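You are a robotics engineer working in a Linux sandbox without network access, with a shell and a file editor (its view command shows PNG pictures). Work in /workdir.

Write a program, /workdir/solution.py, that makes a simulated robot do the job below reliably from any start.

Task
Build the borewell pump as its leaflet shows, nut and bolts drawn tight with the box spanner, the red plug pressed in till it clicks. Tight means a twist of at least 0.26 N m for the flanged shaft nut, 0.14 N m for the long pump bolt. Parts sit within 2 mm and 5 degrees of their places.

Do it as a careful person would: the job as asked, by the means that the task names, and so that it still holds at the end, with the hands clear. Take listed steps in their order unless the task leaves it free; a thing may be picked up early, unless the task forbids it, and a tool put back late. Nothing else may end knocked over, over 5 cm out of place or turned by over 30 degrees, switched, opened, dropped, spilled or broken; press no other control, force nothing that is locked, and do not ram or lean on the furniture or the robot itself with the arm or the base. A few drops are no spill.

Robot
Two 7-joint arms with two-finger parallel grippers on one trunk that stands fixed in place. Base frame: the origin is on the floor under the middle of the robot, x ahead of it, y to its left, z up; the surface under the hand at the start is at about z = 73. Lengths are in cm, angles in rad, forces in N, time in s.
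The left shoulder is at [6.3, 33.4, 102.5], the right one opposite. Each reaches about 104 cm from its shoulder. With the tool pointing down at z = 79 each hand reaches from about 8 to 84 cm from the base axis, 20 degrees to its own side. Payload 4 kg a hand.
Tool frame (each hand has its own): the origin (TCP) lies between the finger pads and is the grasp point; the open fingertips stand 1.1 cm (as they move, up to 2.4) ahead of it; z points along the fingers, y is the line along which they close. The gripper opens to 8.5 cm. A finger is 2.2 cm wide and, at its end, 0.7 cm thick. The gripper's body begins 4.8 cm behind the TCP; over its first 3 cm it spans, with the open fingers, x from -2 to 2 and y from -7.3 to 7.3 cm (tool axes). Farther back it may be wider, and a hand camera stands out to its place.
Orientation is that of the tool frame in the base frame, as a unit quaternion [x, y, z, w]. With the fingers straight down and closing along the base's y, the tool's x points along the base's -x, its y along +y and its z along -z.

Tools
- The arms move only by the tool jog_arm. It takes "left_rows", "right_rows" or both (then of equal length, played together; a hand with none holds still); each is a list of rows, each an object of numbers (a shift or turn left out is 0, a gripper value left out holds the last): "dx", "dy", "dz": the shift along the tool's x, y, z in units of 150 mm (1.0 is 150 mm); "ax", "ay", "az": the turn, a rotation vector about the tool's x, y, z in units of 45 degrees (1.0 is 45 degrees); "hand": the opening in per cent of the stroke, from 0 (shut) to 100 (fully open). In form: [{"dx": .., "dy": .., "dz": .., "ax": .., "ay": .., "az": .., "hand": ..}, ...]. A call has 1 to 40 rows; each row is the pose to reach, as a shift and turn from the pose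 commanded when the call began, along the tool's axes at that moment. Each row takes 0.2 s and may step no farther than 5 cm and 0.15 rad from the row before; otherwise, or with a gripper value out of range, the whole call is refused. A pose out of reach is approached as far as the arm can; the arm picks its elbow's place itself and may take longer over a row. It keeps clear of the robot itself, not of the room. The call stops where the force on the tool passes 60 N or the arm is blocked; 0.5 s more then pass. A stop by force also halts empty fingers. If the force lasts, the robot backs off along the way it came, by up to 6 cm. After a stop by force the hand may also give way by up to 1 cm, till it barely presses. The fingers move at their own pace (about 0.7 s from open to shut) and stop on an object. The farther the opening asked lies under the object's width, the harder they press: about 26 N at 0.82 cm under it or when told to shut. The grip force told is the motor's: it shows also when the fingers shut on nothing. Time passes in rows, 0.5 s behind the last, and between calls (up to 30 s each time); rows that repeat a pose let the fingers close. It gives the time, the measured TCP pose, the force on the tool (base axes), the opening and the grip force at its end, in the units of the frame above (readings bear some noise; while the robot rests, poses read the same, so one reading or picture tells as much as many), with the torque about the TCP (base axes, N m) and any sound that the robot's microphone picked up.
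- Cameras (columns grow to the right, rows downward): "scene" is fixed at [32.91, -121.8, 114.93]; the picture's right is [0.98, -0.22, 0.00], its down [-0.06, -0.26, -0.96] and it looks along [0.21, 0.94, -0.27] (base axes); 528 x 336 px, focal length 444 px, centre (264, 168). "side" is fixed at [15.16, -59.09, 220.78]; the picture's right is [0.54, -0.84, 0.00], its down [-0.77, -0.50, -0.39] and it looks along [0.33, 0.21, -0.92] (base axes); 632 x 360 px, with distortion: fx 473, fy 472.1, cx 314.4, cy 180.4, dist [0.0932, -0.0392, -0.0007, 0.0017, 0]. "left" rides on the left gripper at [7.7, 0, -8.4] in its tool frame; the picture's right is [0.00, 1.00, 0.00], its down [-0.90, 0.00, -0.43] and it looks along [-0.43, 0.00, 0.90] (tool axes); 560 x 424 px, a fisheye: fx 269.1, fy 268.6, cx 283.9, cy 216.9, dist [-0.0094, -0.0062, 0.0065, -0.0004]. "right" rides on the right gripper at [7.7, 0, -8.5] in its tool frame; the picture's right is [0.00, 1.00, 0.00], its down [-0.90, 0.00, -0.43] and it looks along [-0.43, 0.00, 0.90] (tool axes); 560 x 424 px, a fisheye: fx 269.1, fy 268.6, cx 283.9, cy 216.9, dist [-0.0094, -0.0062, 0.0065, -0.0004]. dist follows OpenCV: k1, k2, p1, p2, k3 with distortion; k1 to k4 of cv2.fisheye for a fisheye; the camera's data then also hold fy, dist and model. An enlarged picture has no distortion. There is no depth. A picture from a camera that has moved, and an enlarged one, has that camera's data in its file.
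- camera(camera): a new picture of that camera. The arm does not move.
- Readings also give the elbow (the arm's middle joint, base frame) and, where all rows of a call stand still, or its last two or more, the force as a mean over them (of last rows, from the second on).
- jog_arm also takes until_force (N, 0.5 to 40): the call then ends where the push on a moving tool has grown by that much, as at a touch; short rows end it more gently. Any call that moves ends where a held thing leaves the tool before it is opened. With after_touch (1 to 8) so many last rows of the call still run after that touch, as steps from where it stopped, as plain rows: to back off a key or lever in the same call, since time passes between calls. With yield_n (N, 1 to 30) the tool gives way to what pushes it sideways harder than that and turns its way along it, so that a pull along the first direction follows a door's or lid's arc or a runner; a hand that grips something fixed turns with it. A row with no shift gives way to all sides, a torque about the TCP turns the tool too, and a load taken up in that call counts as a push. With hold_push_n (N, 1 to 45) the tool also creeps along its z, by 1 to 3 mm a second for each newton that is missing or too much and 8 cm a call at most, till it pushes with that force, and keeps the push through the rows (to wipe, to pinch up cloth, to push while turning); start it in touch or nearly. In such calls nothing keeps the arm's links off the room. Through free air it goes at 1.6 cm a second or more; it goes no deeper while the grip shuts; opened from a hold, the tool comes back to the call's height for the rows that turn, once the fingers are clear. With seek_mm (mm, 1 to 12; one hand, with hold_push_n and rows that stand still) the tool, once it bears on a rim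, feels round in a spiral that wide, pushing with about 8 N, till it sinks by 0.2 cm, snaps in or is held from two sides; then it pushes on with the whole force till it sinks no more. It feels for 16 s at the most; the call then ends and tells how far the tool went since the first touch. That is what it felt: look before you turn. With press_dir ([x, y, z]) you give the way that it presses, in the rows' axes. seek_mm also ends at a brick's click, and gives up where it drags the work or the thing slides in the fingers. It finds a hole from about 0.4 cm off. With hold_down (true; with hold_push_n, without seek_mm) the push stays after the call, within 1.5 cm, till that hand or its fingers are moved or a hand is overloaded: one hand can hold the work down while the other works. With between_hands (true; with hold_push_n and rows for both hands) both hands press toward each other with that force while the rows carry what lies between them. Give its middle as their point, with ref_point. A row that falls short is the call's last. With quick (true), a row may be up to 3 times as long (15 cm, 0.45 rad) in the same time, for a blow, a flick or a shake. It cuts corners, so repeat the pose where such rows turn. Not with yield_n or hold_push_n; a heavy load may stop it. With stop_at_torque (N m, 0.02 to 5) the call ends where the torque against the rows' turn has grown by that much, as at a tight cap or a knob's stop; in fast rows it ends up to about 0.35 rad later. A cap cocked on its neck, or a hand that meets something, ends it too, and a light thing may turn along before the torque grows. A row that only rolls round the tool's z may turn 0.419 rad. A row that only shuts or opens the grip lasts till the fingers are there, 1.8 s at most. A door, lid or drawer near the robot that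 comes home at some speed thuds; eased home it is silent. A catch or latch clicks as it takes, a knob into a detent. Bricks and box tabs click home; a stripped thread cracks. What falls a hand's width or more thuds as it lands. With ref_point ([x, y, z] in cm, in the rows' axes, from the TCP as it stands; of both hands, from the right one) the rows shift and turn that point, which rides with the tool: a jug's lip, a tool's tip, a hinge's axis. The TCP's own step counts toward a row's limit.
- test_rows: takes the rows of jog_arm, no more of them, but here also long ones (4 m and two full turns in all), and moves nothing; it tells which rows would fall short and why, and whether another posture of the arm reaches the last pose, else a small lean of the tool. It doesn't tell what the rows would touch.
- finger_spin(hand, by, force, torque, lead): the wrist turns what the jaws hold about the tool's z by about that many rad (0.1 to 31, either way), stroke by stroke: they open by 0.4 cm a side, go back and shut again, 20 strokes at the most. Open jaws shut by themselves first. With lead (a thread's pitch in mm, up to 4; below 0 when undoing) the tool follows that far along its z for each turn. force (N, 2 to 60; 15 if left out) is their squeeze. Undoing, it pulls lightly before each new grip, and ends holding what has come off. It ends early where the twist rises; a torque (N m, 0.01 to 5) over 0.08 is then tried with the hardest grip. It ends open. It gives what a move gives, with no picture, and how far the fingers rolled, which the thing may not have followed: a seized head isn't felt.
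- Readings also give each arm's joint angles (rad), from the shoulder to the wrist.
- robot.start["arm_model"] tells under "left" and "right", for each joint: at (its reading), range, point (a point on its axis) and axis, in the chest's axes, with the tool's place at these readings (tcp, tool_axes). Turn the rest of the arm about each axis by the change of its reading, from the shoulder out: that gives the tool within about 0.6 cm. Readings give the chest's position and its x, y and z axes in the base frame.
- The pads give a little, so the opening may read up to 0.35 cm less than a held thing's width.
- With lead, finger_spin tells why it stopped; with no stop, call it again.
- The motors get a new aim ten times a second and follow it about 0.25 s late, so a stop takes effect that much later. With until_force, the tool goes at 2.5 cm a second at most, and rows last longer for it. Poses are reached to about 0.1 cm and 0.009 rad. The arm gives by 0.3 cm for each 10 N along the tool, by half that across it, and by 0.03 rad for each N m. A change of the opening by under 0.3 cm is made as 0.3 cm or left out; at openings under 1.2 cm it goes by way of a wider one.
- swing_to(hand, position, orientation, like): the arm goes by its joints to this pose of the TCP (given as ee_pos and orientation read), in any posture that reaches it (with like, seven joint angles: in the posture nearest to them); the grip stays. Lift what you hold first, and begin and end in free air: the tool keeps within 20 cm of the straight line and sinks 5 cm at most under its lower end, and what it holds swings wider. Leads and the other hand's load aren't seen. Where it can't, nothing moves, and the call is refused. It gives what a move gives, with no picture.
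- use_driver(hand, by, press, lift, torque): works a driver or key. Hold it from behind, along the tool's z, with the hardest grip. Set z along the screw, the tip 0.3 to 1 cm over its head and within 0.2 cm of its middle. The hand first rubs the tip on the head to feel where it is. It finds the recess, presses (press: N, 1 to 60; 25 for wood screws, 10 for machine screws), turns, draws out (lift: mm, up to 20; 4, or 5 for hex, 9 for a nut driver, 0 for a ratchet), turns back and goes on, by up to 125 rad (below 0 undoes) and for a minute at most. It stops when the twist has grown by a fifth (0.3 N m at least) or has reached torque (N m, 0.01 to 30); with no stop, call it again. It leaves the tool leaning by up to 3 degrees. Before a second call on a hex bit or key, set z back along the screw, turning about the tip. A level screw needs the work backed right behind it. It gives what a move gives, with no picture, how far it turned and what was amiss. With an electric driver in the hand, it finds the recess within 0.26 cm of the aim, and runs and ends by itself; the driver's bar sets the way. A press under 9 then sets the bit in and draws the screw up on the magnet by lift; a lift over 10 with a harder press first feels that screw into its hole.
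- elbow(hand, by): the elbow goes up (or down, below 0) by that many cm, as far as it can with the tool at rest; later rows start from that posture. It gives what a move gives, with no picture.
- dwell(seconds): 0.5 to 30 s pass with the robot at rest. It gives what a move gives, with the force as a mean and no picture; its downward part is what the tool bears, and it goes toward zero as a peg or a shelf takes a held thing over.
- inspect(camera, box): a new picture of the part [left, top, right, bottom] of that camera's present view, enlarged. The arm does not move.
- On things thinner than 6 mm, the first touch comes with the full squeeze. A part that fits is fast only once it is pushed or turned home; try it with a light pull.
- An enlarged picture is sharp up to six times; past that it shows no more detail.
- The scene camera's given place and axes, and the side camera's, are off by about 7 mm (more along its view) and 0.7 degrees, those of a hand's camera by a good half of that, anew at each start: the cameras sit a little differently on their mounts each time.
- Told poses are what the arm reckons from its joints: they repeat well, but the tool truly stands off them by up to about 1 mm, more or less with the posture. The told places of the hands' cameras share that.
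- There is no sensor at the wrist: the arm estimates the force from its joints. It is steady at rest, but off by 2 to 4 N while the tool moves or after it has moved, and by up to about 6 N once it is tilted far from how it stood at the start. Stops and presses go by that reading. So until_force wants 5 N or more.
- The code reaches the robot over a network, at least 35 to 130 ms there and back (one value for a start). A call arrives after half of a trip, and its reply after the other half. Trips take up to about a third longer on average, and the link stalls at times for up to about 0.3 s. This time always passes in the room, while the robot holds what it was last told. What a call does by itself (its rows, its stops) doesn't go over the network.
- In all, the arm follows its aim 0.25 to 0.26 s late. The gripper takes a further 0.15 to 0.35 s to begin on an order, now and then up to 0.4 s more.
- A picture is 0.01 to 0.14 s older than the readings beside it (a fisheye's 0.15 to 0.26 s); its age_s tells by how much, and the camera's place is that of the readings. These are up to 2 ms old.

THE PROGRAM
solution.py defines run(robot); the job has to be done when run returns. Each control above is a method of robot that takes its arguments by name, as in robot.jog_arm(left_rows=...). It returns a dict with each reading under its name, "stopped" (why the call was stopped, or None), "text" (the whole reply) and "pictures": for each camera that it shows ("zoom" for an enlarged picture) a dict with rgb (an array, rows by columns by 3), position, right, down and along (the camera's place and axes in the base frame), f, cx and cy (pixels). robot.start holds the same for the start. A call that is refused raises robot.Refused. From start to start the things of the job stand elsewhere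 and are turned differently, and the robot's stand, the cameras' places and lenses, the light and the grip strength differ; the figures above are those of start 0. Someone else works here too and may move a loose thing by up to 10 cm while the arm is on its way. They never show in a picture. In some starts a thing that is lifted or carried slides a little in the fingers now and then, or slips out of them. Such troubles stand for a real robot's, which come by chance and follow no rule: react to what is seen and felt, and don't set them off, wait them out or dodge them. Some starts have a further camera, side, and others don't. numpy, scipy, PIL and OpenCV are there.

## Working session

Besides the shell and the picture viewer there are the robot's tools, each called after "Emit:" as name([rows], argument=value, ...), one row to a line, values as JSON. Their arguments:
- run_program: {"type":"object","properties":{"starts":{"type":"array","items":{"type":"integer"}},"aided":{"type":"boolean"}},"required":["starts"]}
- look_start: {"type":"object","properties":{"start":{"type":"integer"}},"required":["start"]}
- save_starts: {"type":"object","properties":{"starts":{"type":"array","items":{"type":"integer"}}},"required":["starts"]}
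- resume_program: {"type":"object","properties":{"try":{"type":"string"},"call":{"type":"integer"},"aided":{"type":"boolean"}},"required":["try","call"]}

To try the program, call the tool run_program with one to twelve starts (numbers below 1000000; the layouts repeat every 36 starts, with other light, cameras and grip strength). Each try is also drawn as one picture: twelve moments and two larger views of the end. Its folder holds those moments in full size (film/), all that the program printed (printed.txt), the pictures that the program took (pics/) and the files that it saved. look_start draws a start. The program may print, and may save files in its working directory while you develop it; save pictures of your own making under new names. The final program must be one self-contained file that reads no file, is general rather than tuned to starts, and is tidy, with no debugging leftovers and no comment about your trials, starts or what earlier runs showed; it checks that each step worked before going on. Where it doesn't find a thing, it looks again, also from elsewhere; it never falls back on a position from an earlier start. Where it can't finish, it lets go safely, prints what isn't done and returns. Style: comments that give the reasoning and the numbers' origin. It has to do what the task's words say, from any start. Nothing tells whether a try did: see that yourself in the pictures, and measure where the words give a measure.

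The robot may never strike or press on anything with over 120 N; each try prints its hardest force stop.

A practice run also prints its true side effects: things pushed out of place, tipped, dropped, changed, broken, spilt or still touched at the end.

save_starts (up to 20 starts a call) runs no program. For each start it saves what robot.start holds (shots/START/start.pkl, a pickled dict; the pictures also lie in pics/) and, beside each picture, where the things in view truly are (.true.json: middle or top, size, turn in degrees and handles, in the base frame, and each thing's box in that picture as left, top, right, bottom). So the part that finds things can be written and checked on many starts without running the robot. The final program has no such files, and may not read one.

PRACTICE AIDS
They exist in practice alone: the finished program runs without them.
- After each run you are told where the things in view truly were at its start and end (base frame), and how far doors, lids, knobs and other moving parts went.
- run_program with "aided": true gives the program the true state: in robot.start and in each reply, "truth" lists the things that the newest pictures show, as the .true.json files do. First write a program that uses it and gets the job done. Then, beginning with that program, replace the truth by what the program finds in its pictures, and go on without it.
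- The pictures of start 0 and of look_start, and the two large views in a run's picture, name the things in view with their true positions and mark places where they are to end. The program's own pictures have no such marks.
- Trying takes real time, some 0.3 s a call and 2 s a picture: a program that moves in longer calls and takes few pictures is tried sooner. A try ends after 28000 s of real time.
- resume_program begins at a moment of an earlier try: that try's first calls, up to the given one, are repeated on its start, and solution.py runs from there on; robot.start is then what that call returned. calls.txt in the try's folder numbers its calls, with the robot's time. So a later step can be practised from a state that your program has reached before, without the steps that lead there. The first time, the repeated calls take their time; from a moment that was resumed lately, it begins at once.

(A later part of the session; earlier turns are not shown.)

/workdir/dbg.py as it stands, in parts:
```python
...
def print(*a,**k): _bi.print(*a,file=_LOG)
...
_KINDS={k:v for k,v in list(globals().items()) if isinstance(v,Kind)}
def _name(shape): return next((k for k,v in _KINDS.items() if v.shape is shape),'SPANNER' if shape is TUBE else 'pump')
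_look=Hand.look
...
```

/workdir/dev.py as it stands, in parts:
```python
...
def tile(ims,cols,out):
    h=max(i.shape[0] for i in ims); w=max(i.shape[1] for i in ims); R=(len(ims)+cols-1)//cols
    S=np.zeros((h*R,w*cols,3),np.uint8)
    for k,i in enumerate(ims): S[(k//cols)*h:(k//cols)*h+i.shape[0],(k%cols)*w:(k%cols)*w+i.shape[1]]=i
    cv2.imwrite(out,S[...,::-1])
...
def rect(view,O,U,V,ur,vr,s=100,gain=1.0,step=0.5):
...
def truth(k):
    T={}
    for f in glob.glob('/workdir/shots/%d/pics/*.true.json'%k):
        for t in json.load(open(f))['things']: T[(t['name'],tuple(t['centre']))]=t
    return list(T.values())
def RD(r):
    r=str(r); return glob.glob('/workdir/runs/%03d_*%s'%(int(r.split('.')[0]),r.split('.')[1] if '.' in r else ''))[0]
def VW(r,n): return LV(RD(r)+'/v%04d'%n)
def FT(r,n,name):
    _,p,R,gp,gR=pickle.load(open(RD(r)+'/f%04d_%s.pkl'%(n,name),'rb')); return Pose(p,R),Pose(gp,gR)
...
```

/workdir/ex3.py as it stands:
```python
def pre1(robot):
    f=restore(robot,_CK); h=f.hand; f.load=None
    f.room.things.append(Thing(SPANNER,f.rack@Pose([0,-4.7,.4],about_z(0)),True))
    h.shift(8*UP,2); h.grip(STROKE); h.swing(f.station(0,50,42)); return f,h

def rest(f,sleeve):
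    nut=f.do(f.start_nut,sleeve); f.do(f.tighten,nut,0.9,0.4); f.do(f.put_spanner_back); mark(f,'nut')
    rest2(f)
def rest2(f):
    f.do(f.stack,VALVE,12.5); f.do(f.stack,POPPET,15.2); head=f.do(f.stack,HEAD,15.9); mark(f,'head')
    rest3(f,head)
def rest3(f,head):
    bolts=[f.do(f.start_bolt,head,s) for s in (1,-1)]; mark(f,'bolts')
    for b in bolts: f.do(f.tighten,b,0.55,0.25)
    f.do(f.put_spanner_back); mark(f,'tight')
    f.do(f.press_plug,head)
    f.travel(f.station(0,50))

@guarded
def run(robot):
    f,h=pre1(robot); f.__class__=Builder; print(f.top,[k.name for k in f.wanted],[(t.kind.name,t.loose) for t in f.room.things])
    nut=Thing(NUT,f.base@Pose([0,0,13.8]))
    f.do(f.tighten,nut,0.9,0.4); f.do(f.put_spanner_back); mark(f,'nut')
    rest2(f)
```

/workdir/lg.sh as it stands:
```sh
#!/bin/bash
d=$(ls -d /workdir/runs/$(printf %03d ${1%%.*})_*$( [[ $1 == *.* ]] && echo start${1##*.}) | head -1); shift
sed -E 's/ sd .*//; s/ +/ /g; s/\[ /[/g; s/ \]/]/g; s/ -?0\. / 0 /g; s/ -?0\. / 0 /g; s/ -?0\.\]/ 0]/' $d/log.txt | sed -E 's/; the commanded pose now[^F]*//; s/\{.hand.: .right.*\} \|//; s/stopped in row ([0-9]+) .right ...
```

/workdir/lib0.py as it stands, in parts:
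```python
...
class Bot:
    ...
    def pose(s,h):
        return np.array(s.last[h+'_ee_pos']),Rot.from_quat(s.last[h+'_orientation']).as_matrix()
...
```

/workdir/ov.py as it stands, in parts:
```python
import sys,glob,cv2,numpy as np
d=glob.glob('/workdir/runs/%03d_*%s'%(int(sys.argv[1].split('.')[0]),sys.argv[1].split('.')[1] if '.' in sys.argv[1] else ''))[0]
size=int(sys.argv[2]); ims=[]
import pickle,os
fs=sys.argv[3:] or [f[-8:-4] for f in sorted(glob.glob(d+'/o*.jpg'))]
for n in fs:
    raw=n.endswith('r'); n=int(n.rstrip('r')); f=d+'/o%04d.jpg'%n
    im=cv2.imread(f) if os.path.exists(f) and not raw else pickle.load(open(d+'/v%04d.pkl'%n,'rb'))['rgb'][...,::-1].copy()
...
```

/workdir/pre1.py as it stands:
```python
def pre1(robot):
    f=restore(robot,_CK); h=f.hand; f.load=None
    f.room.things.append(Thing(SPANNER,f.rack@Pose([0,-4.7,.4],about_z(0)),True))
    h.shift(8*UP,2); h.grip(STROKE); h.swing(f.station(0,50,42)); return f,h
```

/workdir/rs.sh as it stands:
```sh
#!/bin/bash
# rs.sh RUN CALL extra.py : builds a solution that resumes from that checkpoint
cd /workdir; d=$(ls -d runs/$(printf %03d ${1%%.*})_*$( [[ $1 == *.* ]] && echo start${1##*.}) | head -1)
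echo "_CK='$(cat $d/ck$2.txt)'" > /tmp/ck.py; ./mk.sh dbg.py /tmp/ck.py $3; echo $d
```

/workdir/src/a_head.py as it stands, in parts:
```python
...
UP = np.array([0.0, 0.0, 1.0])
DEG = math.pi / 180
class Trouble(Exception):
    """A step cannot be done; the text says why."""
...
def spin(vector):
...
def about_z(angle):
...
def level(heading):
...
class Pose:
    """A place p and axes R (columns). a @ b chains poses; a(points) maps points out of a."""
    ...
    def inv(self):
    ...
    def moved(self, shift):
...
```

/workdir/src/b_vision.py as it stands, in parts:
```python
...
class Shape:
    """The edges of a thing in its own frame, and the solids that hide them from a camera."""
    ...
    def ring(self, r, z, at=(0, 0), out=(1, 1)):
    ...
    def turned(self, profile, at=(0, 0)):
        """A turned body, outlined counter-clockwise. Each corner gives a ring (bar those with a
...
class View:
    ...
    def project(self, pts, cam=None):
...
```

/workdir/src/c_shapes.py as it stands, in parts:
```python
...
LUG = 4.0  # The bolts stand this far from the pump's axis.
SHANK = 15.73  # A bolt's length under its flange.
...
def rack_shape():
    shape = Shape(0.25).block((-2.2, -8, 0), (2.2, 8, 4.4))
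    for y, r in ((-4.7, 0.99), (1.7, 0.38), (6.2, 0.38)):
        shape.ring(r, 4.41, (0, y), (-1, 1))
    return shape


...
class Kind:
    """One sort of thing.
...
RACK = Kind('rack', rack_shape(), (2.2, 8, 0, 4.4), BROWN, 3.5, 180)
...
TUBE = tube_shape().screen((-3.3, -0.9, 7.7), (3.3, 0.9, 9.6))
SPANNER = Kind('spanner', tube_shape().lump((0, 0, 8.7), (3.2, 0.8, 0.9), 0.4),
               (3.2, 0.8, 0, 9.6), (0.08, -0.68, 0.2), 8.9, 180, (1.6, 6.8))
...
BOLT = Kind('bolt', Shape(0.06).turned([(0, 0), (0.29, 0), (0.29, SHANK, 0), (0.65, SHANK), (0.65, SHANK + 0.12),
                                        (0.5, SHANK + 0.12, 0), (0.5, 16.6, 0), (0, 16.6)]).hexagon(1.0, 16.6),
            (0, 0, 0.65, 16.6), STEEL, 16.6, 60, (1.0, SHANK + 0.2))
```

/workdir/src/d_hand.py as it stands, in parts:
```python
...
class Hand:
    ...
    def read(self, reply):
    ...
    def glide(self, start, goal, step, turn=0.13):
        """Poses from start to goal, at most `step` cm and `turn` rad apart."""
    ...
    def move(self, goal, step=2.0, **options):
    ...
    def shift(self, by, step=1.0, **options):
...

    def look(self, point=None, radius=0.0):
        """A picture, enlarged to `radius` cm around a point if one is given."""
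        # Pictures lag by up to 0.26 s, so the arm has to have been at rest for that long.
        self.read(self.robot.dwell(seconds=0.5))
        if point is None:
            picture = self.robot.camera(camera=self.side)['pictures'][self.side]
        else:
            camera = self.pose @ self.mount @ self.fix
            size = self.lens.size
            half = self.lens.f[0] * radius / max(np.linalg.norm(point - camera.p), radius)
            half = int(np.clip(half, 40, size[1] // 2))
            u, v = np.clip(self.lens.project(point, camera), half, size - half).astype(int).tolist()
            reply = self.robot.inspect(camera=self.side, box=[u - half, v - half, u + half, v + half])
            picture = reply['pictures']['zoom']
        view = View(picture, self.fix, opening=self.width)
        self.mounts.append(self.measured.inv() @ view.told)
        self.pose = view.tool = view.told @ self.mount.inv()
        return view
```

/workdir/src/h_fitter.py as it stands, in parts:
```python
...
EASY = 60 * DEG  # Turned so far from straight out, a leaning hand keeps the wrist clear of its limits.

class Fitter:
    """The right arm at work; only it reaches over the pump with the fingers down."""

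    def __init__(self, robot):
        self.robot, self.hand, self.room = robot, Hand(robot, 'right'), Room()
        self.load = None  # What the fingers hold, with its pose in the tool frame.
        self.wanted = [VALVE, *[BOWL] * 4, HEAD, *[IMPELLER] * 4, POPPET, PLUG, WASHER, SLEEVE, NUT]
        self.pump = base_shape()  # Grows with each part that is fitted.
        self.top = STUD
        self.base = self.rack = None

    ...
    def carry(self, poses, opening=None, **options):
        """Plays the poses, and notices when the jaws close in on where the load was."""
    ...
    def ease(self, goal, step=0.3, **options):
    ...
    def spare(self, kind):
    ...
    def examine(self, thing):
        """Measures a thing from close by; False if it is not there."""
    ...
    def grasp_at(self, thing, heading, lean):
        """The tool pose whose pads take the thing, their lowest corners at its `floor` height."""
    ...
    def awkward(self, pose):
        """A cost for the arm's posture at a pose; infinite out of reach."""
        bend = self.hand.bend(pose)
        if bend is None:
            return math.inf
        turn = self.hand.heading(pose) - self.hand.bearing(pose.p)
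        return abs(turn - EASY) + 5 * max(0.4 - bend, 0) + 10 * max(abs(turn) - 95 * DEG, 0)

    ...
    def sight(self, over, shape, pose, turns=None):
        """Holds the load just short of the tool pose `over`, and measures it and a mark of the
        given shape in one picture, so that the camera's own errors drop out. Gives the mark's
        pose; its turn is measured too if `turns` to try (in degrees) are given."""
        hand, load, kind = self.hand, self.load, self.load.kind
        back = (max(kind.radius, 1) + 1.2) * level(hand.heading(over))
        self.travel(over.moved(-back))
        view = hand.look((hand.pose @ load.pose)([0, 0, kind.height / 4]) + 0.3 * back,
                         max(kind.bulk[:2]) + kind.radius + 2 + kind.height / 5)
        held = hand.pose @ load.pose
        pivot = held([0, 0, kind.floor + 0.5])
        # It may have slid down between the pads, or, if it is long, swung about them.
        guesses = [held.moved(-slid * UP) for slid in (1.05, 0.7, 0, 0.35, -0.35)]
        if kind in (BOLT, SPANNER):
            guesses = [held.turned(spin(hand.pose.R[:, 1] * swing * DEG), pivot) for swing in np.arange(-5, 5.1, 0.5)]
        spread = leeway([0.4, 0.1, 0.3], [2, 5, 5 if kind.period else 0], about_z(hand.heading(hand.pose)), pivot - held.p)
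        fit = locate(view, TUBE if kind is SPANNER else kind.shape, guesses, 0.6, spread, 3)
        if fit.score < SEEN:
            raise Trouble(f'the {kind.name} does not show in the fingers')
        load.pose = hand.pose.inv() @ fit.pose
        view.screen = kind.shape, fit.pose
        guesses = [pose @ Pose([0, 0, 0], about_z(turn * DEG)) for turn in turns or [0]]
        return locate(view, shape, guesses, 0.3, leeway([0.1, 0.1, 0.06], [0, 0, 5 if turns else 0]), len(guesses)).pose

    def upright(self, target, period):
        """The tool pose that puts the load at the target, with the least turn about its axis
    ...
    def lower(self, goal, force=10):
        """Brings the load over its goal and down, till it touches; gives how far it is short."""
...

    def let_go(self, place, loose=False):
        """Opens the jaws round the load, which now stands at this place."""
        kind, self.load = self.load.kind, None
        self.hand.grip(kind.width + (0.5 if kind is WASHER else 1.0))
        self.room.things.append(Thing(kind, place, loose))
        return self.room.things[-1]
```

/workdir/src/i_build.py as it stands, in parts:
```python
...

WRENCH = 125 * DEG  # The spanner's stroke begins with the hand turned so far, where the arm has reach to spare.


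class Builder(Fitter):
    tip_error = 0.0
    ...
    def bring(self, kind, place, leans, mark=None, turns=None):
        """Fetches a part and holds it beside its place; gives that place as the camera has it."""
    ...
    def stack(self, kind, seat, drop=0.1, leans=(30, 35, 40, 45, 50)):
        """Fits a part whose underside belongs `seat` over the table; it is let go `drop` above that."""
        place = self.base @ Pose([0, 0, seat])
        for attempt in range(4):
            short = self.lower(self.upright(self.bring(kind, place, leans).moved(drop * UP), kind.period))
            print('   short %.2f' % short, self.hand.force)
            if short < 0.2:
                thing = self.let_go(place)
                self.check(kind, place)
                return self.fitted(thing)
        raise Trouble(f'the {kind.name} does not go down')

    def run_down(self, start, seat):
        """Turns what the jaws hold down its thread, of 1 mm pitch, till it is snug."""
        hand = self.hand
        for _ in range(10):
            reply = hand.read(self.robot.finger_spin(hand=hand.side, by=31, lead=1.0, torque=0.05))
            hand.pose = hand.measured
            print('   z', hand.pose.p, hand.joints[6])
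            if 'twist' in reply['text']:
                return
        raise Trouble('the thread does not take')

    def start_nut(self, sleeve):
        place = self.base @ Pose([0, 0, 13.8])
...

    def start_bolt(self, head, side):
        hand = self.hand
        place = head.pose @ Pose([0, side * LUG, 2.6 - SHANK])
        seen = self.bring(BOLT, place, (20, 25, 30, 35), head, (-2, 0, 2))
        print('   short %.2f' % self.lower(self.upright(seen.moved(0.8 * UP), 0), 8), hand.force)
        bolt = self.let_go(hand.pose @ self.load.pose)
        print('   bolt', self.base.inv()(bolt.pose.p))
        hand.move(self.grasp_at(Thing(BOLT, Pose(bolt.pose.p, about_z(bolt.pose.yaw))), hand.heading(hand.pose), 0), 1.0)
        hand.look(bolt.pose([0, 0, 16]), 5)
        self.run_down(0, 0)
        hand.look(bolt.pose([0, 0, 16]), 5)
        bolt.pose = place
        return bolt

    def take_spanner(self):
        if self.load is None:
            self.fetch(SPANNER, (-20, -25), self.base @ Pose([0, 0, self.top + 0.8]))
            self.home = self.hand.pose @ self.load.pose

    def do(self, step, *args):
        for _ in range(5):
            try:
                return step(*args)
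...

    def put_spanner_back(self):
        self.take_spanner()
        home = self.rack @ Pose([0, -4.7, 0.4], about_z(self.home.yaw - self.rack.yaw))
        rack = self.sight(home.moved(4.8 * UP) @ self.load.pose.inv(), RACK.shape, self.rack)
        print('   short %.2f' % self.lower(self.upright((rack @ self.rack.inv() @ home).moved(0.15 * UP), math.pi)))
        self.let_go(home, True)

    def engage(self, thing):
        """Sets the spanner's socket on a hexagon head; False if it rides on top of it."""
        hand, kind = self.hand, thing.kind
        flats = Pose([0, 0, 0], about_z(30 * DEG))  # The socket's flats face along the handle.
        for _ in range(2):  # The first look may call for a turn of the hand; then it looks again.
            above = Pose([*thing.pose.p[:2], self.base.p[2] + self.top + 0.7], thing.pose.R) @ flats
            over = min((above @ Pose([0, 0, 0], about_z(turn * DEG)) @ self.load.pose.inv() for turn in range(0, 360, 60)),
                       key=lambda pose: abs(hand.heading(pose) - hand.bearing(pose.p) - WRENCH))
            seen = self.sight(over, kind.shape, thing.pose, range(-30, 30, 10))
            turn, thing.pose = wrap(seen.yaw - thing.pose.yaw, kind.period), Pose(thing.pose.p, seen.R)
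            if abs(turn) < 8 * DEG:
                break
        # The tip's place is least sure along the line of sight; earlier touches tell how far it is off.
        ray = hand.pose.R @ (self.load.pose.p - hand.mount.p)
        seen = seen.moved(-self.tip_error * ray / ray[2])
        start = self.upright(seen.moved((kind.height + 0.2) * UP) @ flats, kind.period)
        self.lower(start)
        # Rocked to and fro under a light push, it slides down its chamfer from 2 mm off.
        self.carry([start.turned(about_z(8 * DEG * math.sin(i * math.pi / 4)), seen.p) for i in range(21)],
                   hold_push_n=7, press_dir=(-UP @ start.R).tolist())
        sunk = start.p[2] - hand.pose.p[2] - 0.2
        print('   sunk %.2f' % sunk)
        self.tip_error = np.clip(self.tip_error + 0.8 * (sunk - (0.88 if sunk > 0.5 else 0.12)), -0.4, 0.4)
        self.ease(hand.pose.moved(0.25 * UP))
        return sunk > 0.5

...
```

View /workdir/v/a.png

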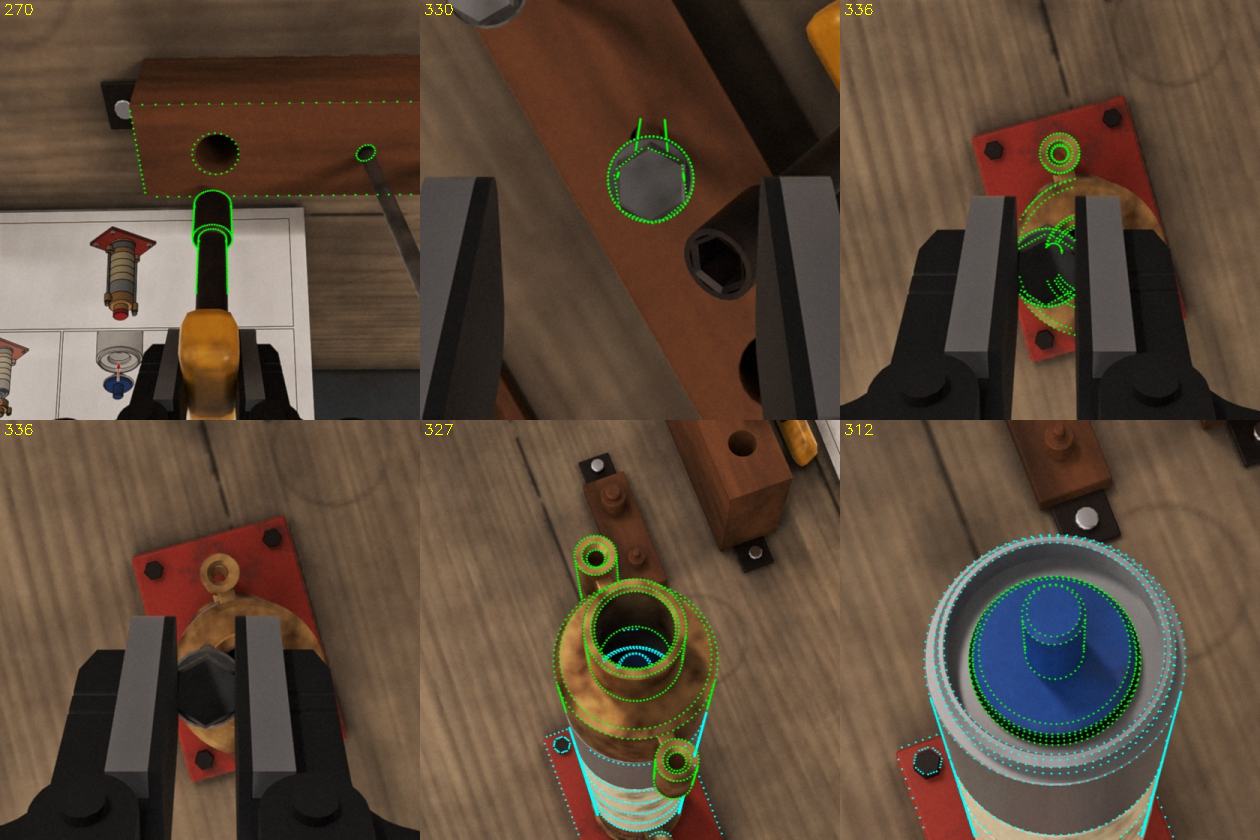

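```bash
cd /workdir && ls runs/035_start7 runs/035_start7/film | head -80 | tr '\n' ' '; sed -n 265,275p runs/035_start7/calls.txt | cut -c1-300; python3 ov.py 35 600 343r 330r
```

```text
runs/035_start7: calls.txt ck273.txt ck327.txt f0250_SPANNER.pkl f0256_NUT.pkl f0256_SPANNER.pkl f0270_RACK.pkl f0270_SPANNER.pkl f0276_VALVE.pkl f0285_VALVE.pkl f0291_VALVE.pkl f0291_pump.pkl f0297_VALVE.pkl f0297_pump.pkl f0300_POPPET.pkl f0306_POPPET.pkl f0306_pump.pkl f0312_POPPET.pkl f0312_pump.pkl f0315_HEAD.pkl f0321_HEAD.pkl f0321_pump.pkl f0327_HEAD.pkl f0327_pump.pkl f0330_BOLT.pkl f0336_BOLT.pkl f0336_HEAD.pkl film film.png log.txt o0250.jpg o0256.jpg o0270.jpg o0276.jpg o0285.jpg o0291.jpg o0297.jpg o0300.jpg o0306.jpg o0312.jpg o0315.jpg o0321.jpg o0327.jpg o0330.jpg o0336.jpg pics printed.txt solution.py v0250.pkl v0256.pkl v0270.pkl v0276.pkl v0282.pkl v0285.pkl v0291.pkl v0297.pkl v0300.pkl v0306.pkl v0312.pkl v0315.pkl v0321.pkl v0327.pkl v0330.pkl v0336.pkl v0343.pkl  runs/035_start7/film: 00_712s.png 01_750s.png 02_750s.png 03_791s.png 04_791s.png 05_834s.png 06_834s.png 07_884s.png 08_884s.png 09_934s.png 10_934s.png 11_964s.png 265 762.0 s jog_arm
266 763.0 s jog_arm
267 764.7 s jog_arm
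268 769.6 s jog_arm
269 770.7 s dwell
270 770.8 s inspect
271 772.6 s jog_arm
272 774.7 s jog_arm
273 775.9 s jog_arm
274 784.2 s jog_arm
275 785.3 s dwell
```

```bash
cd /workdir && python3 -c "
import cv2,numpy as np
a=cv2.imread('v/a.png'); b=cv2.imread('runs/035_start7/film/11_964s.png'); print(b.shape)
h,w=b.shape[:2]; c=b[int(h*.38):int(h*.75),int(w*.35):int(w*.57)]; c=cv2.resize(c,(600*c.shape[1]//c.shape[0],600),interpolation=cv2.INTER_CUBIC)
cv2.imwrite('v/b.png',np.hstack([a[:,:600],c]))"
```

```text
(400, 640, 3)
```

View /workdir/v/b.png

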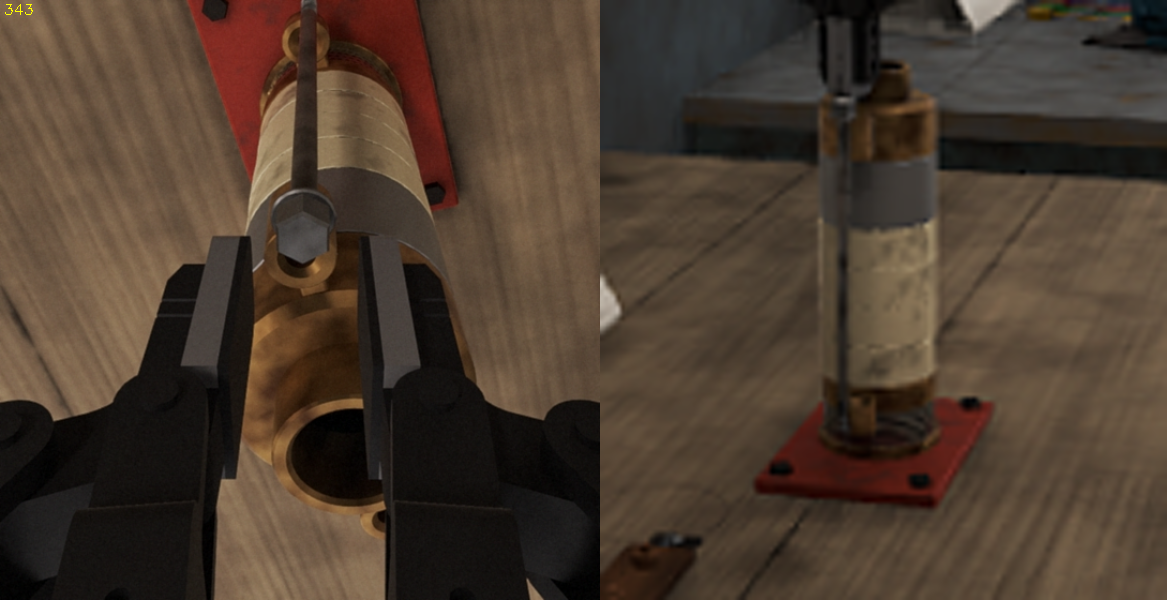

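```bash
cd /workdir && python3 - <<'E'
def sub(p,a,b,n=1):
    s=open(p).read(); assert s.count(a)>=1,(p,a); open(p,'w').write(s.replace(a,b) if n==0 else s.replace(a,b,n))
sub('src/d_hand.py','''    def look(self, point=None, radius=0.0):
        """A picture, enlarged to `radius` cm around a point if one is given."""''','''    def look(self, points=None, radius=0.0):
        """A picture; if points are given, enlarged to show `radius` cm around each."""''')
sub('src/d_hand.py','        if point is None:','        if points is None:')
sub('src/d_hand.py','''            size = self.lens.size
            half = self.lens.f[0] * radius / max(np.linalg.norm(point - camera.p), radius)
            half = int(np.clip(half, 40, size[1] // 2))
            u, v = np.clip(self.lens.project(point, camera), half, size - half).astype(int).tolist()
''','''            size, points = self.lens.size, np.atleast_2d(points)
            at = self.lens.project(points, camera)
            around = self.lens.f[0] * radius / np.maximum(np.linalg.norm(points - camera.p, axis=1), radius)[:, None]
            low, high = (at - around).min(0), (at + around).max(0)
            half = int(np.clip((high - low).max() / 2, 40, size[1] // 2))
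            u, v = np.clip((low + high) / 2, half, size - half).astype(int).tolist()
''')
sub('src/h_fitter.py','''        return abs(turn - EASY) + 5 * max(0.4 - bend, 0) + 10 * max(abs(turn) - 95 * DEG, 0)''',
'''        easy = EASY if pose.R[2, 0] > -0.15 else ABOUT
        return abs(turn - easy) + 5 * max(0.4 - bend, 0) + 10 * max(abs(turn) - easy - 35 * DEG, 0)''')
sub('src/h_fitter.py','''

class Fitter:''','''ABOUT = 125 * DEG  # A hand that leans away from its camera is turned so far; then the arm has reach to spare.


class Fitter:''')
sub('src/i_build.py','''WRENCH = 125 * DEG  # The spanner's stroke begins with the hand turned so far, where the arm has reach to spare.


''','''
''')
sub('src/i_build.py','WRENCH','ABOUT',0)
sub('src/h_fitter.py','''        view = hand.look((hand.pose @ load.pose)([0, 0, kind.height / 4]) + 0.3 * back,
                         max(kind.bulk[:2]) + kind.radius + 2 + kind.height / 5)
        held = hand.pose @ load.pose
''','''        held = hand.pose @ load.pose
        if kind in (BOLT, SPANNER):
            view = hand.look([held.p + back, held.p, held([0, 0, kind.floor])], 2.2)
        else:
            view = hand.look(held([0, 0, kind.height / 4]) + 0.3 * back, max(kind.bulk[:2]) + kind.radius + 2.5)
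        held = hand.pose @ load.pose
''')
sub('src/h_fitter.py','''    def let_go(self''','''    def settle(self, goal, short=0.2, force=10):
        """Lowers the load to within `short` of its goal. If it lands on a rim it is tried a
        little to each side, first along the line of sight, where the camera is least sure."""
        heading = self.hand.heading(goal)
        for aside, turn in ((0, 0), (0.13, 0), (0.13, 180), (0.13, 90), (0.13, 270)):
            left = self.lower(goal.moved(aside * level(heading + turn * DEG)), force)
            print('   settle %.2f %d left %.2f' % (aside, turn, left), self.hand.force)
            if left < short:
                return True
            self.ease(self.hand.pose.moved(0.6 * UP))
        return False

    def let_go(self''')
s=open('src/i_build.py').read()
a=s.index("    def start_bolt"); b=s.index("    def take_spanner")
s=s[:a]+'''    def start_bolt(self, head, side):
        hand = self.hand
        place = head.pose @ Pose([0, side * LUG, 2.6 - SHANK])
        seen = self.bring(BOLT, place, (-20, -25, -30), head, (-2, 0, 2))
        if not self.settle(self.upright(seen.moved(0.6 * UP), 0), 0.6, 8):
            raise Trouble('the bolt does not go down')
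        bolt = self.let_go(hand.pose @ self.load.pose)
        print('   bolt', self.base.inv()(bolt.pose.p))
        bolt.pose = Pose(bolt.pose.p, about_z(bolt.pose.yaw))
        hand.shift(2 * UP)
        for _ in range(2):
            grasp = min((self.grasp_at(bolt, bolt.pose.yaw + k * BOLT.period, 0) for k in range(6)), key=self.awkward)
            hand.move(grasp.moved(2 * UP))
            self.examine(bolt)
        hand.move(grasp, 0.3, until_force=8)
        hand.look(bolt.pose([0, 0, 16]), 5)
        self.run_down(0, 0)
        hand.look(bolt.pose([0, 0, 16]), 5)
        bolt.pose = place
        return bolt

'''+s[b:]
s=s.replace('''        print('   short %.2f' % self.lower(self.upright((rack @ self.rack.inv() @ home).moved(0.15 * UP), math.pi)))
''','''        if not self.settle(self.upright((rack @ self.rack.inv() @ home).moved(0.15 * UP), math.pi)):
            raise Trouble('the spanner does not go back into the rack')
''')
s=s.replace('''            if 'twist' in reply['text']:
                return
''','''            if 'twist' in reply['text']:
                return
            if 'nothing' in reply['text']:
                break
''')
open('src/i_build.py','w').write(s)
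E
./rs.sh 19 243 ex3.py
```

```text
1440 solution.py
runs/019_start7
```

Emit:
resume_program(try="019_start7", call=243)

```text
start 7: the program ran to its end; ended at 790 s after 40 calls; force stops 0; side effects: bw spanner is still touched; picture: runs/036_start7/film.png
truly, at the start (base frame, cm): fibre thrust washer middle [63.7, -3.8, 74.7], turned -90.0 degrees; black stage impeller middle [64.7, 12.1, 74.0], turned 105.0 degrees; cream diffuser bowl middle [60.8, -40.7, 74.2], turned -102.0 degrees; black stage impeller middle [66.9, -17.1, 74.0], turned 158.0 degrees; cream diffuser bowl middle [70.9, -27.1, 74.2], turned 176.0 degrees; black stage impeller middle [51.8, -38.5, 74.0], turned 42.0 degrees; cream diffuser bowl middle [69.4, -40.6, 74.2], turned -176.0 degrees; black stage impeller middle [41.2, -29.0, 74.0], turned -38.0 degrees; cream diffuser bowl middle [51.0, -62.2, 74.2], turned 0.0 degrees; bronze shaft sleeve middle [46.5, -4.6, 73.6], turned 11.0 degrees; grey valve body middle [73.4, -61.7, 74.9], turned -15.0 degrees; blue valve poppet middle [41.8, 3.2, 74.3], turned 63.0 degrees; brass discharge head middle [49.5, -49.7, 75.1], turned -76.0 degrees; flanged shaft nut middle [63.6, -8.4, 74.7], turned -95.0 degrees; long pump bolt middle [71.8, 4.5, 81.7], turned -90.0 degrees; long pump bolt middle [72.2, 0.4, 81.7], turned -90.0 degrees
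truly, at the end (base frame, cm): cream diffuser bowl middle [57.6, -25.0, 80.8], turned -87.0 degrees; cream diffuser bowl middle [57.6, -24.9, 84.8], turned -179.0 degrees; cream diffuser bowl middle [57.5, -25.0, 82.8], turned -162.0 degrees; cream diffuser bowl middle [57.6, -25.0, 78.8], turned 41.0 degrees; bronze shaft sleeve middle [57.5, -25.0, 86.2], turned -24.0 degrees; grey valve body middle [73.4, -61.7, 74.9], turned -15.0 degrees; blue valve poppet middle [41.8, 3.2, 74.3], turned 63.0 degrees; brass discharge head middle [49.5, -49.7, 75.1], turned -76.0 degrees; flanged shaft nut middle [57.5, -25.0, 87.3], turned -25.0 degrees; long pump bolt middle [71.8, 4.5, 81.7], turned -90.0 degrees; long pump bolt middle [72.2, 0.4, 81.7], turned -90.0 degrees; red dust plug middle [36.7, -45.8, 73.9], turned 15.0 degrees; yellow box spanner middle [71.4, -6.1, 82.9], turned 0.0 degrees; borewell pump leaflet middle [88.0, -21.9, 86.3], turned -89.0 degrees
EXC Trouble('the spanner does not go back into the rack')
```

```bash
cd /workdir && W=220 ./lg.sh 36 . 200 | grep -v File | head -40; python3 ov.py 36 630 270 256
```

```text
resumed, off by [22.375 -2.335 -3.822 0.023 0.024 -1.206]
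14.8 ['valve body', 'head', 'poppet', 'plug', 'nut'] [('base', False), ('leaflet', False), ('rack', False), ('tray', False), ('bolt', True), ('bolt', True), ('valve body', True), ('head', True), ('poppet', True), ('plug'
 #250 examine SPANNER 0.69 d [-0.02 0.08 -0.11 0 0 0.03]
 #256 sight SPANNER 0.81 d [0.1 -0.02 0.1 -0.11 -0.68 0]
 #256 sight NUT 0.62 d [-0.03 0.03 -0.03 0 0 -0.21]
 sunk 0.82
 #261 t758 jog_arm {'stop_at_torque': 0.9} | STOP r18 the torque grew by the amount asked; the commanded pose is now the measured one F [-3.9, -2.3, -3.5] T [0.08, -0.51, 0.83] w 1.8
 reached 65.3 twist 0.57 True
 #263 t761 jog_arm {'stop_at_torque': 0.9} | STOP r5 the torque grew by the amount asked; the commanded pose is now the measured one F [-4.1, -1.6, -1.6] T [0.16, -0.63, 0.78] w 1.85
 reached 68.0 twist 0.57 True
 #268 sight SPANNER 0.81 d [-0.07 -0.2 0.08 -1.38 0.5 0.4]
 #268 sight RACK 0.64 d [-0.02 -0.04 0.02 0 0 0]
 #270 t773 jog_arm {'until_force': 10} | STOP r6 force F [1.2, -0.8, -4.0] T [0.04, -0.25, -0.03] w 1.6
 settle 0.00 0 left 3.89 [1.2 -0.8 -4.]
 #273 t777 jog_arm {'until_force': 10} | STOP r7 force F [-1.5, -0.1, -2.3] T [0.08, -0.78, 0.0] w 1.6
 settle 0.13 0 left 3.97 [-1.5 -0.1 -2.3]
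 #276 t781 jog_arm {'until_force': 10} | STOP r8 force F [-1.5, 0.5, -3.2] T [-0.24, -0.56, 0.03] w 1.6
 settle 0.13 180 left 3.87 [-1.5 0.5 -3.2]
 #279 t785 jog_arm {'until_force': 10} | STOP r8 force F [-1.8, 0.4, -2.3] T [-0.13, -0.35, 0.08] w 1.6
 settle 0.13 90 left 3.73 [-1.8 0.4 -2.3]
 #282 t789 jog_arm {'until_force': 10} | STOP r7 force F [0.1, -0.6, -1.8] T [0.12, -0.46, -0.05] w 1.6
 settle 0.13 270 left 3.64 [0.1 -0.6 -1.8]
Traceback (most recent call last):
<run_path>.Trouble: the spanner does not go back into the rackTraceback (most recent call last):
  File "/workdir/ov.py", line 8, in <module>
    im=cv2.imread(f) if os.path.exists(f) and not raw else pickle.load(open(d+'/v%04d.pkl'%n,'rb'))['rgb'][...,::-1].copy()
                                                                       ~~~~^^^^^^^^^^^^^^^^^^^^^^^
FileNotFoundError: [Errno 2] No such file or directory: '/workdir/runs/036_start7/v0270.pkl'
```

```bash
cd /workdir && cat > /tmp/a.py <<'E'
exec(open('dev.py').read())
print([t for t in truth(7) if 'spanner' in t['name'] or 'rack' in t['name']])
for r,n in ((36,268),(35,270),(34,None)):
    if n is None:
        print(sorted(glob.glob(RD(r)+'/f*RACK*'))); n=int(sorted(glob.glob(RD(r)+'/f*RACK*'))[0].split('/f')[-1][:4])
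    v=VW(r,n); s,g=FT(r,n,'SPANNER'); k,kg=FT(r,n,'RACK')
    print(r,'cam',v.cam.p,'tool',v.tool.p,'spanner tip',s.p,'axis',s.R[:,2],'yaw',s.yaw/DEG,'hole',k([0,-4.7,4.4]),'held',(v.tool.inv()@s).p,(v.tool.inv()@s)([0,0,8.7]))
    n0=256; v=VW(r,n0); s,g=FT(r,n0,'SPANNER'); print('   before',(v.tool.inv()@s).p,(v.tool.inv()@s)([0,0,8.7]))
    s,g=FT(r,250,'SPANNER'); print('   examined',s.p,s([0,0,8.7]))
E
python3 -c "exec(open('/tmp/a.py').read())"; python3 ov.py 36 630 268 256
```

```text
[]
36 cam [62.613 -5.954 92.665] tool [73.826 -6.374 87.518] spanner tip [74.273 -6.601 78.205] axis [0.011 0.025 1.   ] yaw -0.30724570395142164 hole [71.95  -6.209 77.45 ] held [ 3.413 -0.175  8.677] [-0.241 -0.001  0.784]
   before [3.389 0.031 8.777] [-0.199 -0.006  0.852]
   examined [71.955 -6.092 73.32 ] [71.955 -6.092 82.02 ]
35 cam [62.339 -5.909 92.801] tool [73.574 -6.288 87.698] spanner tip [74.096 -6.343 78.202] axis [0.018 0.004 1.   ] yaw -0.25098191891228755 hole [71.951 -6.188 77.475] held [ 3.457 -0.033  8.86 ] [-0.287 -0.011  1.006]
   before [3.487 0.042 8.892] [-0.155 -0.009  0.991]
   examined [71.969 -6.088 73.311] [71.969 -6.088 82.011]
['/workdir/runs/034_start7/f0268_RACK.pkl']
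34 cam [62.346 -5.994 92.679] tool [73.595 -6.319 87.602] spanner tip [74.221 -6.489 78.171] axis [-0.002  0.019  1.   ] yaw -0.3452795311218465 hole [71.956 -6.199 77.47 ] held [ 3.356 -0.154  8.837] [-0.249 -0.003  0.92 ]
   before [ 3.442 -0.005  8.887] [-0.186 -0.007  0.98 ]
   examined [71.968 -6.088 73.312] [71.968 -6.088 82.012]
```

View /workdir/v/a.png

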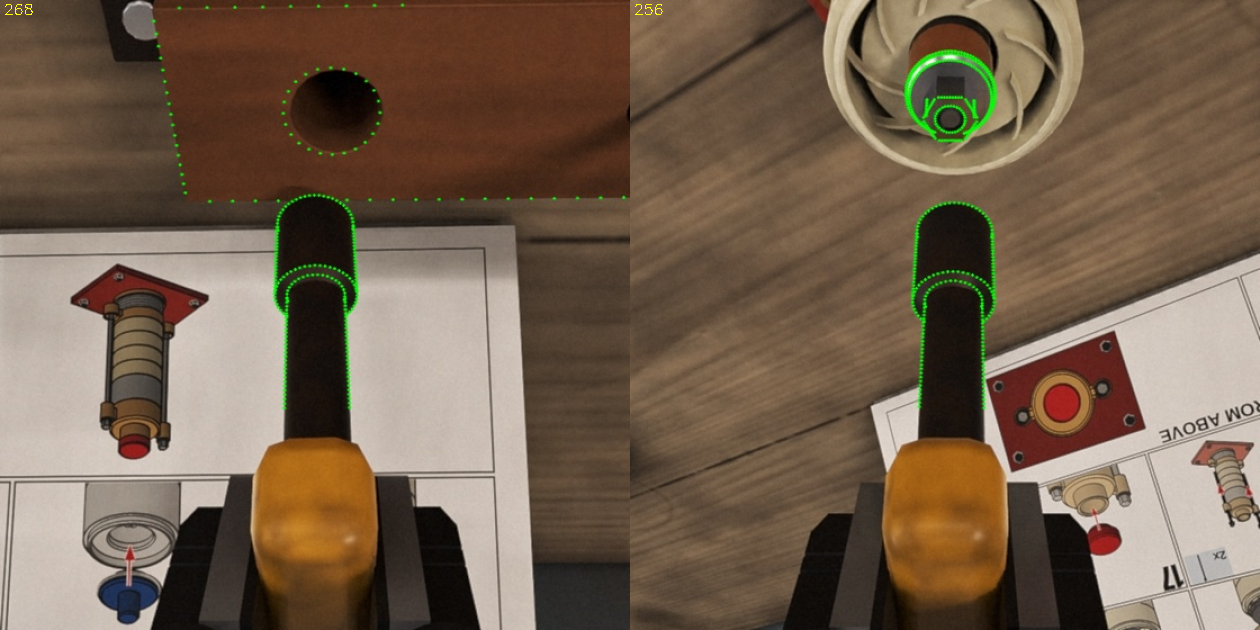

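```bash
cd /workdir && cat > /tmp/a.py <<'E'
exec(open('dev.py').read())
ims=[]
for r,n in ((36,268),(35,270),(35,327),(35,330)):
    v=VW(r,n); k,kg=FT(36,268,'RACK')
    if (r,n)==(35,270): k,_=FT(r,n,'RACK')
    O=k([0,-4.7,4.4])
    ims.append(rect(v,O,k.R[:,0],k.R[:,1],(-2.6,2.6),(-3.7,2),s=60,gain=1.6))
tile(ims,4,'v/a.png')
E
python3 -c "exec(open('/tmp/a.py').read())"
```

```text
(no output)
```

View /workdir/v/a.png

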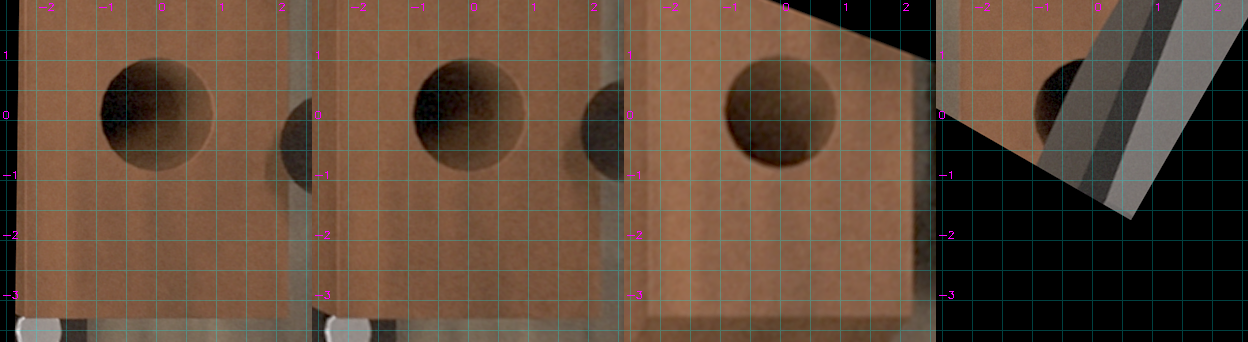

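```bash
cd /workdir && python3 - <<'E'
def sub(p,a,b,n=1):
    s=open(p).read(); assert s.count(a)>=1,(p,a); open(p,'w').write(s.replace(a,b) if n==0 else s.replace(a,b,n))
sub('src/c_shapes.py','((-4.7, 0.99), (1.7, 0.38), (6.2, 0.38))','((-4.6, 0.93), (1.7, 0.38), (6.2, 0.38))')
sub('src/c_shapes.py','SPANNER = Kind(','HOLSTER = Shape(0.06).ring(0.93, 4.0, out=(-1, 1))  # The mouth of the hole that it stands in.\nSPANNER = Kind(')
s=open('src/h_fitter.py').read(); a=s.index("    def settle"); b=s.index("    def let_go"); open('src/h_fitter.py','w').write(s[:a]+s[b:])
s=open('src/i_build.py').read()
a=s.index("    def put_spanner_back"); b=s.index("    def engage")
s=s[:a]+'''    def put_spanner_back(self):
        """Its hole leaves 1 mm of play and has no chamfer. So the tube is tilted, its low edge is
        dipped in and drawn against the wall, and then it is righted."""
        self.take_spanner()
        home = Pose(self.rack([0, -4.6, 0.4]), about_z(self.home.yaw))
        for attempt in range(4):
            seen = self.sight(home.moved(4.8 * UP) @ self.load.pose.inv(), HOLSTER, home)
            goal = self.upright(seen, math.pi)
            out = level(self.hand.heading(goal))
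            way = [goal.moved(z * UP).turned(spin(np.cross(UP, out) * tilt * DEG), seen.p + z * UP).moved(x * out)
                   for x, z, tilt in ((-0.15, 4.7, 10), (-0.15, 4.0, 10), (0.12, 3.95, 10), (0.05, 3.6, 10), (0, 3.2, 0))]
            self.ease(way[0], 1.0)
            self.carry([pose for a, b in zip(way, way[1:]) for pose in self.hand.glide(a, b, 0.15, 0.03)], until_force=14)
            print('   tilted in', self.hand.force)
            if self.lower(goal.moved(0.15 * UP)) < 0.3:
                return self.let_go(home, True)
        raise Trouble('the spanner does not go back into the rack')

'''+s[b:]
s=s.replace('''        seen = self.bring(BOLT, place, (-20, -25, -30), head, (-2, 0, 2))
        if not self.settle(self.upright(seen.moved(0.6 * UP), 0), 0.6, 8):
            raise Trouble('the bolt does not go down')
''','''        for attempt in range(4):
            seen = self.bring(BOLT, place, (-20, -25, -30), head, (-2, 0, 2))
            short = self.lower(self.upright(seen.moved(0.6 * UP), 0), 8)
            print('   short %.2f' % short, hand.force)
            if short < 0.6:
                break
        else:
            raise Trouble('the bolt does not go down')
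''')
open('src/i_build.py','w').write(s)
E
sed -i 's/-4.7/-4.6/' pre1.py ex3.py; sed -i "s/'SPANNER' if shape is TUBE else 'pump'/'SPANNER' if shape is TUBE else 'HOLE' if shape is HOLSTER else 'pump'/" dbg.py; ./rs.sh 19 243 ex3.py
```

```text
1444 solution.py
runs/019_start7
```

Emit:
resume_program(try="019_start7", call=243)

```text
start 7: the program ran to its end; ended at 926 s after 95 calls; force stops 0; side effects: bw bolt is still touched; picture: runs/037_start7/film.png
truly, at the start (base frame, cm): fibre thrust washer middle [63.7, -3.8, 74.7], turned -90.0 degrees; black stage impeller middle [64.7, 12.1, 74.0], turned 105.0 degrees; cream diffuser bowl middle [60.8, -40.7, 74.2], turned -102.0 degrees; black stage impeller middle [66.9, -17.1, 74.0], turned 158.0 degrees; cream diffuser bowl middle [70.9, -27.1, 74.2], turned 176.0 degrees; black stage impeller middle [51.8, -38.5, 74.0], turned 42.0 degrees; cream diffuser bowl middle [69.4, -40.6, 74.2], turned -176.0 degrees; black stage impeller middle [41.2, -29.0, 74.0], turned -38.0 degrees; cream diffuser bowl middle [51.0, -62.2, 74.2], turned 0.0 degrees; bronze shaft sleeve middle [46.5, -4.6, 73.6], turned 11.0 degrees; grey valve body middle [73.4, -61.7, 74.9], turned -15.0 degrees; blue valve poppet middle [41.8, 3.2, 74.3], turned 63.0 degrees; brass discharge head middle [49.5, -49.7, 75.1], turned -76.0 degrees; flanged shaft nut middle [63.6, -8.4, 74.7], turned -95.0 degrees; long pump bolt middle [71.8, 4.5, 81.7], turned -90.0 degrees; long pump bolt middle [72.2, 0.4, 81.7], turned -90.0 degrees
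truly, at the end (base frame, cm): cream diffuser bowl middle [57.6, -25.0, 80.8], turned -87.0 degrees; cream diffuser bowl middle [57.6, -24.9, 84.8], turned -179.0 degrees; cream diffuser bowl middle [57.6, -25.0, 82.8], turned -162.0 degrees; cream diffuser bowl middle [57.6, -25.0, 78.8], turned 41.0 degrees; bronze shaft sleeve middle [57.5, -25.0, 86.2], turned -23.0 degrees; grey valve body middle [57.6, -24.9, 87.5], turned 16.0 degrees; blue valve poppet middle [57.6, -24.8, 89.6], turned 28.0 degrees; brass discharge head middle [57.6, -24.8, 91.1], turned -90.0 degrees; flanged shaft nut middle [57.5, -25.0, 87.3], turned -15.0 degrees; long pump bolt middle [71.8, 4.5, 81.7], turned -90.0 degrees; long pump bolt middle [59.0, -22.5, 102.2], turned -131.0 degrees; red dust plug middle [36.7, -45.8, 73.9], turned 15.0 degrees; yellow box spanner middle [72.1, -6.1, 78.2], turned 0.0 degrees; borewell pump leaflet middle [88.0, -21.9, 86.3], turned -89.0 degrees
EXC Trouble('the bolt does not show in the fingers')
```

```bash
cd /workdir && W=200 ./lg.sh 37 . 200 | grep -v File | tail -n +3
```

```text
 #250 examine SPANNER 0.65 d [-0.01 -0.03 -0.11 0 0 0.01]
 #256 sight SPANNER 0.81 d [0.05 0.06 0.01 0.56 -0.26 -0.03]
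 #256 sight NUT 0.61 d [-0.02 0 -0.03 0 0 -0.73]
 sunk 0.83
 #261 t756 jog_arm {'stop_at_torque': 0.9} | STOP r12 the torque grew by the amount asked; the commanded pose is now the measured one F [-2.9, 0.1, -1.0] T [0.1, -0.39, 0.34] w 1.6
 reached 40.9 twist 0.17 True
 #263 t759 jog_arm {'stop_at_torque': 0.9} | STOP r6 the torque grew by the amount asked; the commanded pose is now the measured one F [-2.8, -2.4, -3.3] T [0.08, -0.38, 0.5] w 1.68
 reached 49.1 twist 0.31 True
 #265 t762 jog_arm {'stop_at_torque': 0.9} | STOP r6 the torque grew by the amount asked; the commanded pose is now the measured one F [-3.9, -2.9, -2.1] T [0.09, -0.4, 0.66] w 1.68
 reached 54.2 twist 0.50 True
 #270 sight SPANNER 0.81 d [-0.06 -0.2 0.08 -1.37 0.77 0.56]
 #270 sight HOLE 0.90 d [-0.03 -0.02 0.02 0 0 0]
 tilted in [-0.8 -1.5 -3.9]
== nut at call 275 t 783
 #278 examine VALVE 0.63 d [-0.07 0.1 -0.07 0 0 0]
 #284 sight VALVE 0.68 d [-0.04 -0.08 -0.1 -0.75 0.19 0]
 #284 sight pump 0.45 d [0.07 0 0.05 0 0 0]
 short 0.03 [-0.7 0.9 -4.1]
 #290 check pump 0.53 d [0.05 -0.03 0.06 0 0 0]
 #290 check VALVE 0.59 d [0.05 0.11 -0.07 -0.31 0.19 0]
 #293 examine POPPET 0.62 d [-0.08 -0.06 -0.05 0 0 0]
 #299 sight POPPET 0.71 d [-0.01 0.01 -0.07 0.24 -0.07 0]
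 #299 sight pump 0.43 d [0.09 0.1 -0.05 0 0 0]
 short 0.00 [0.5 -1. -2.1]
 #305 check pump 0.48 d [0.11 0.12 -0.03 0 0 0]
 #305 check POPPET 0.58 d [-0.01 0.06 0 -0.06 0.18 0]
 #308 examine HEAD 0.74 d [0.08 -0.15 -0.07 0 0 -0.53]
 #314 sight HEAD 0.72 d [-0.02 -0.02 -0.06 -0.1 0 0.34]
 #314 sight pump 0.46 d [0.08 0.13 -0.03 0 0 0]
 short -0.04 [-1.7 -1. -4.9]
 #320 check pump 0.51 d [0.05 -0.04 0.13 0 0 0]
 #320 check HEAD 0.66 d [0.05 0.15 -0.08 -0.2 0.05 -0.32]
== head at call 320 t 889
 #323 examine BOLT 0.41 d [0.26 0.33 -0.04 0 0 -9.06]
 #327 t908 jog_arm {} | STOP r4 the held thing left the tool; the commanded pose is now the measured one F [0.5, 0.7, -2.7] T [-0.02, -0.18, -0.11] w 0.0
SLIP bolt [-0.603 0.096 24.132]
 #332 examine BOLT 0.47 d [0.19 0.04 -0.12 0 0 -2.45]
 #338 sight BOLT 0.37 d [0.35 -0.87 0.02 -2.22 -1.55 -1.64]
Traceback (most recent call last):
<run_path>.Trouble: the bolt does not show in the fingers
```

```bash
cd /workdir && python3 ov.py 37 420 323 323r 332 338 338r 329r
```

```text
(no output)
```

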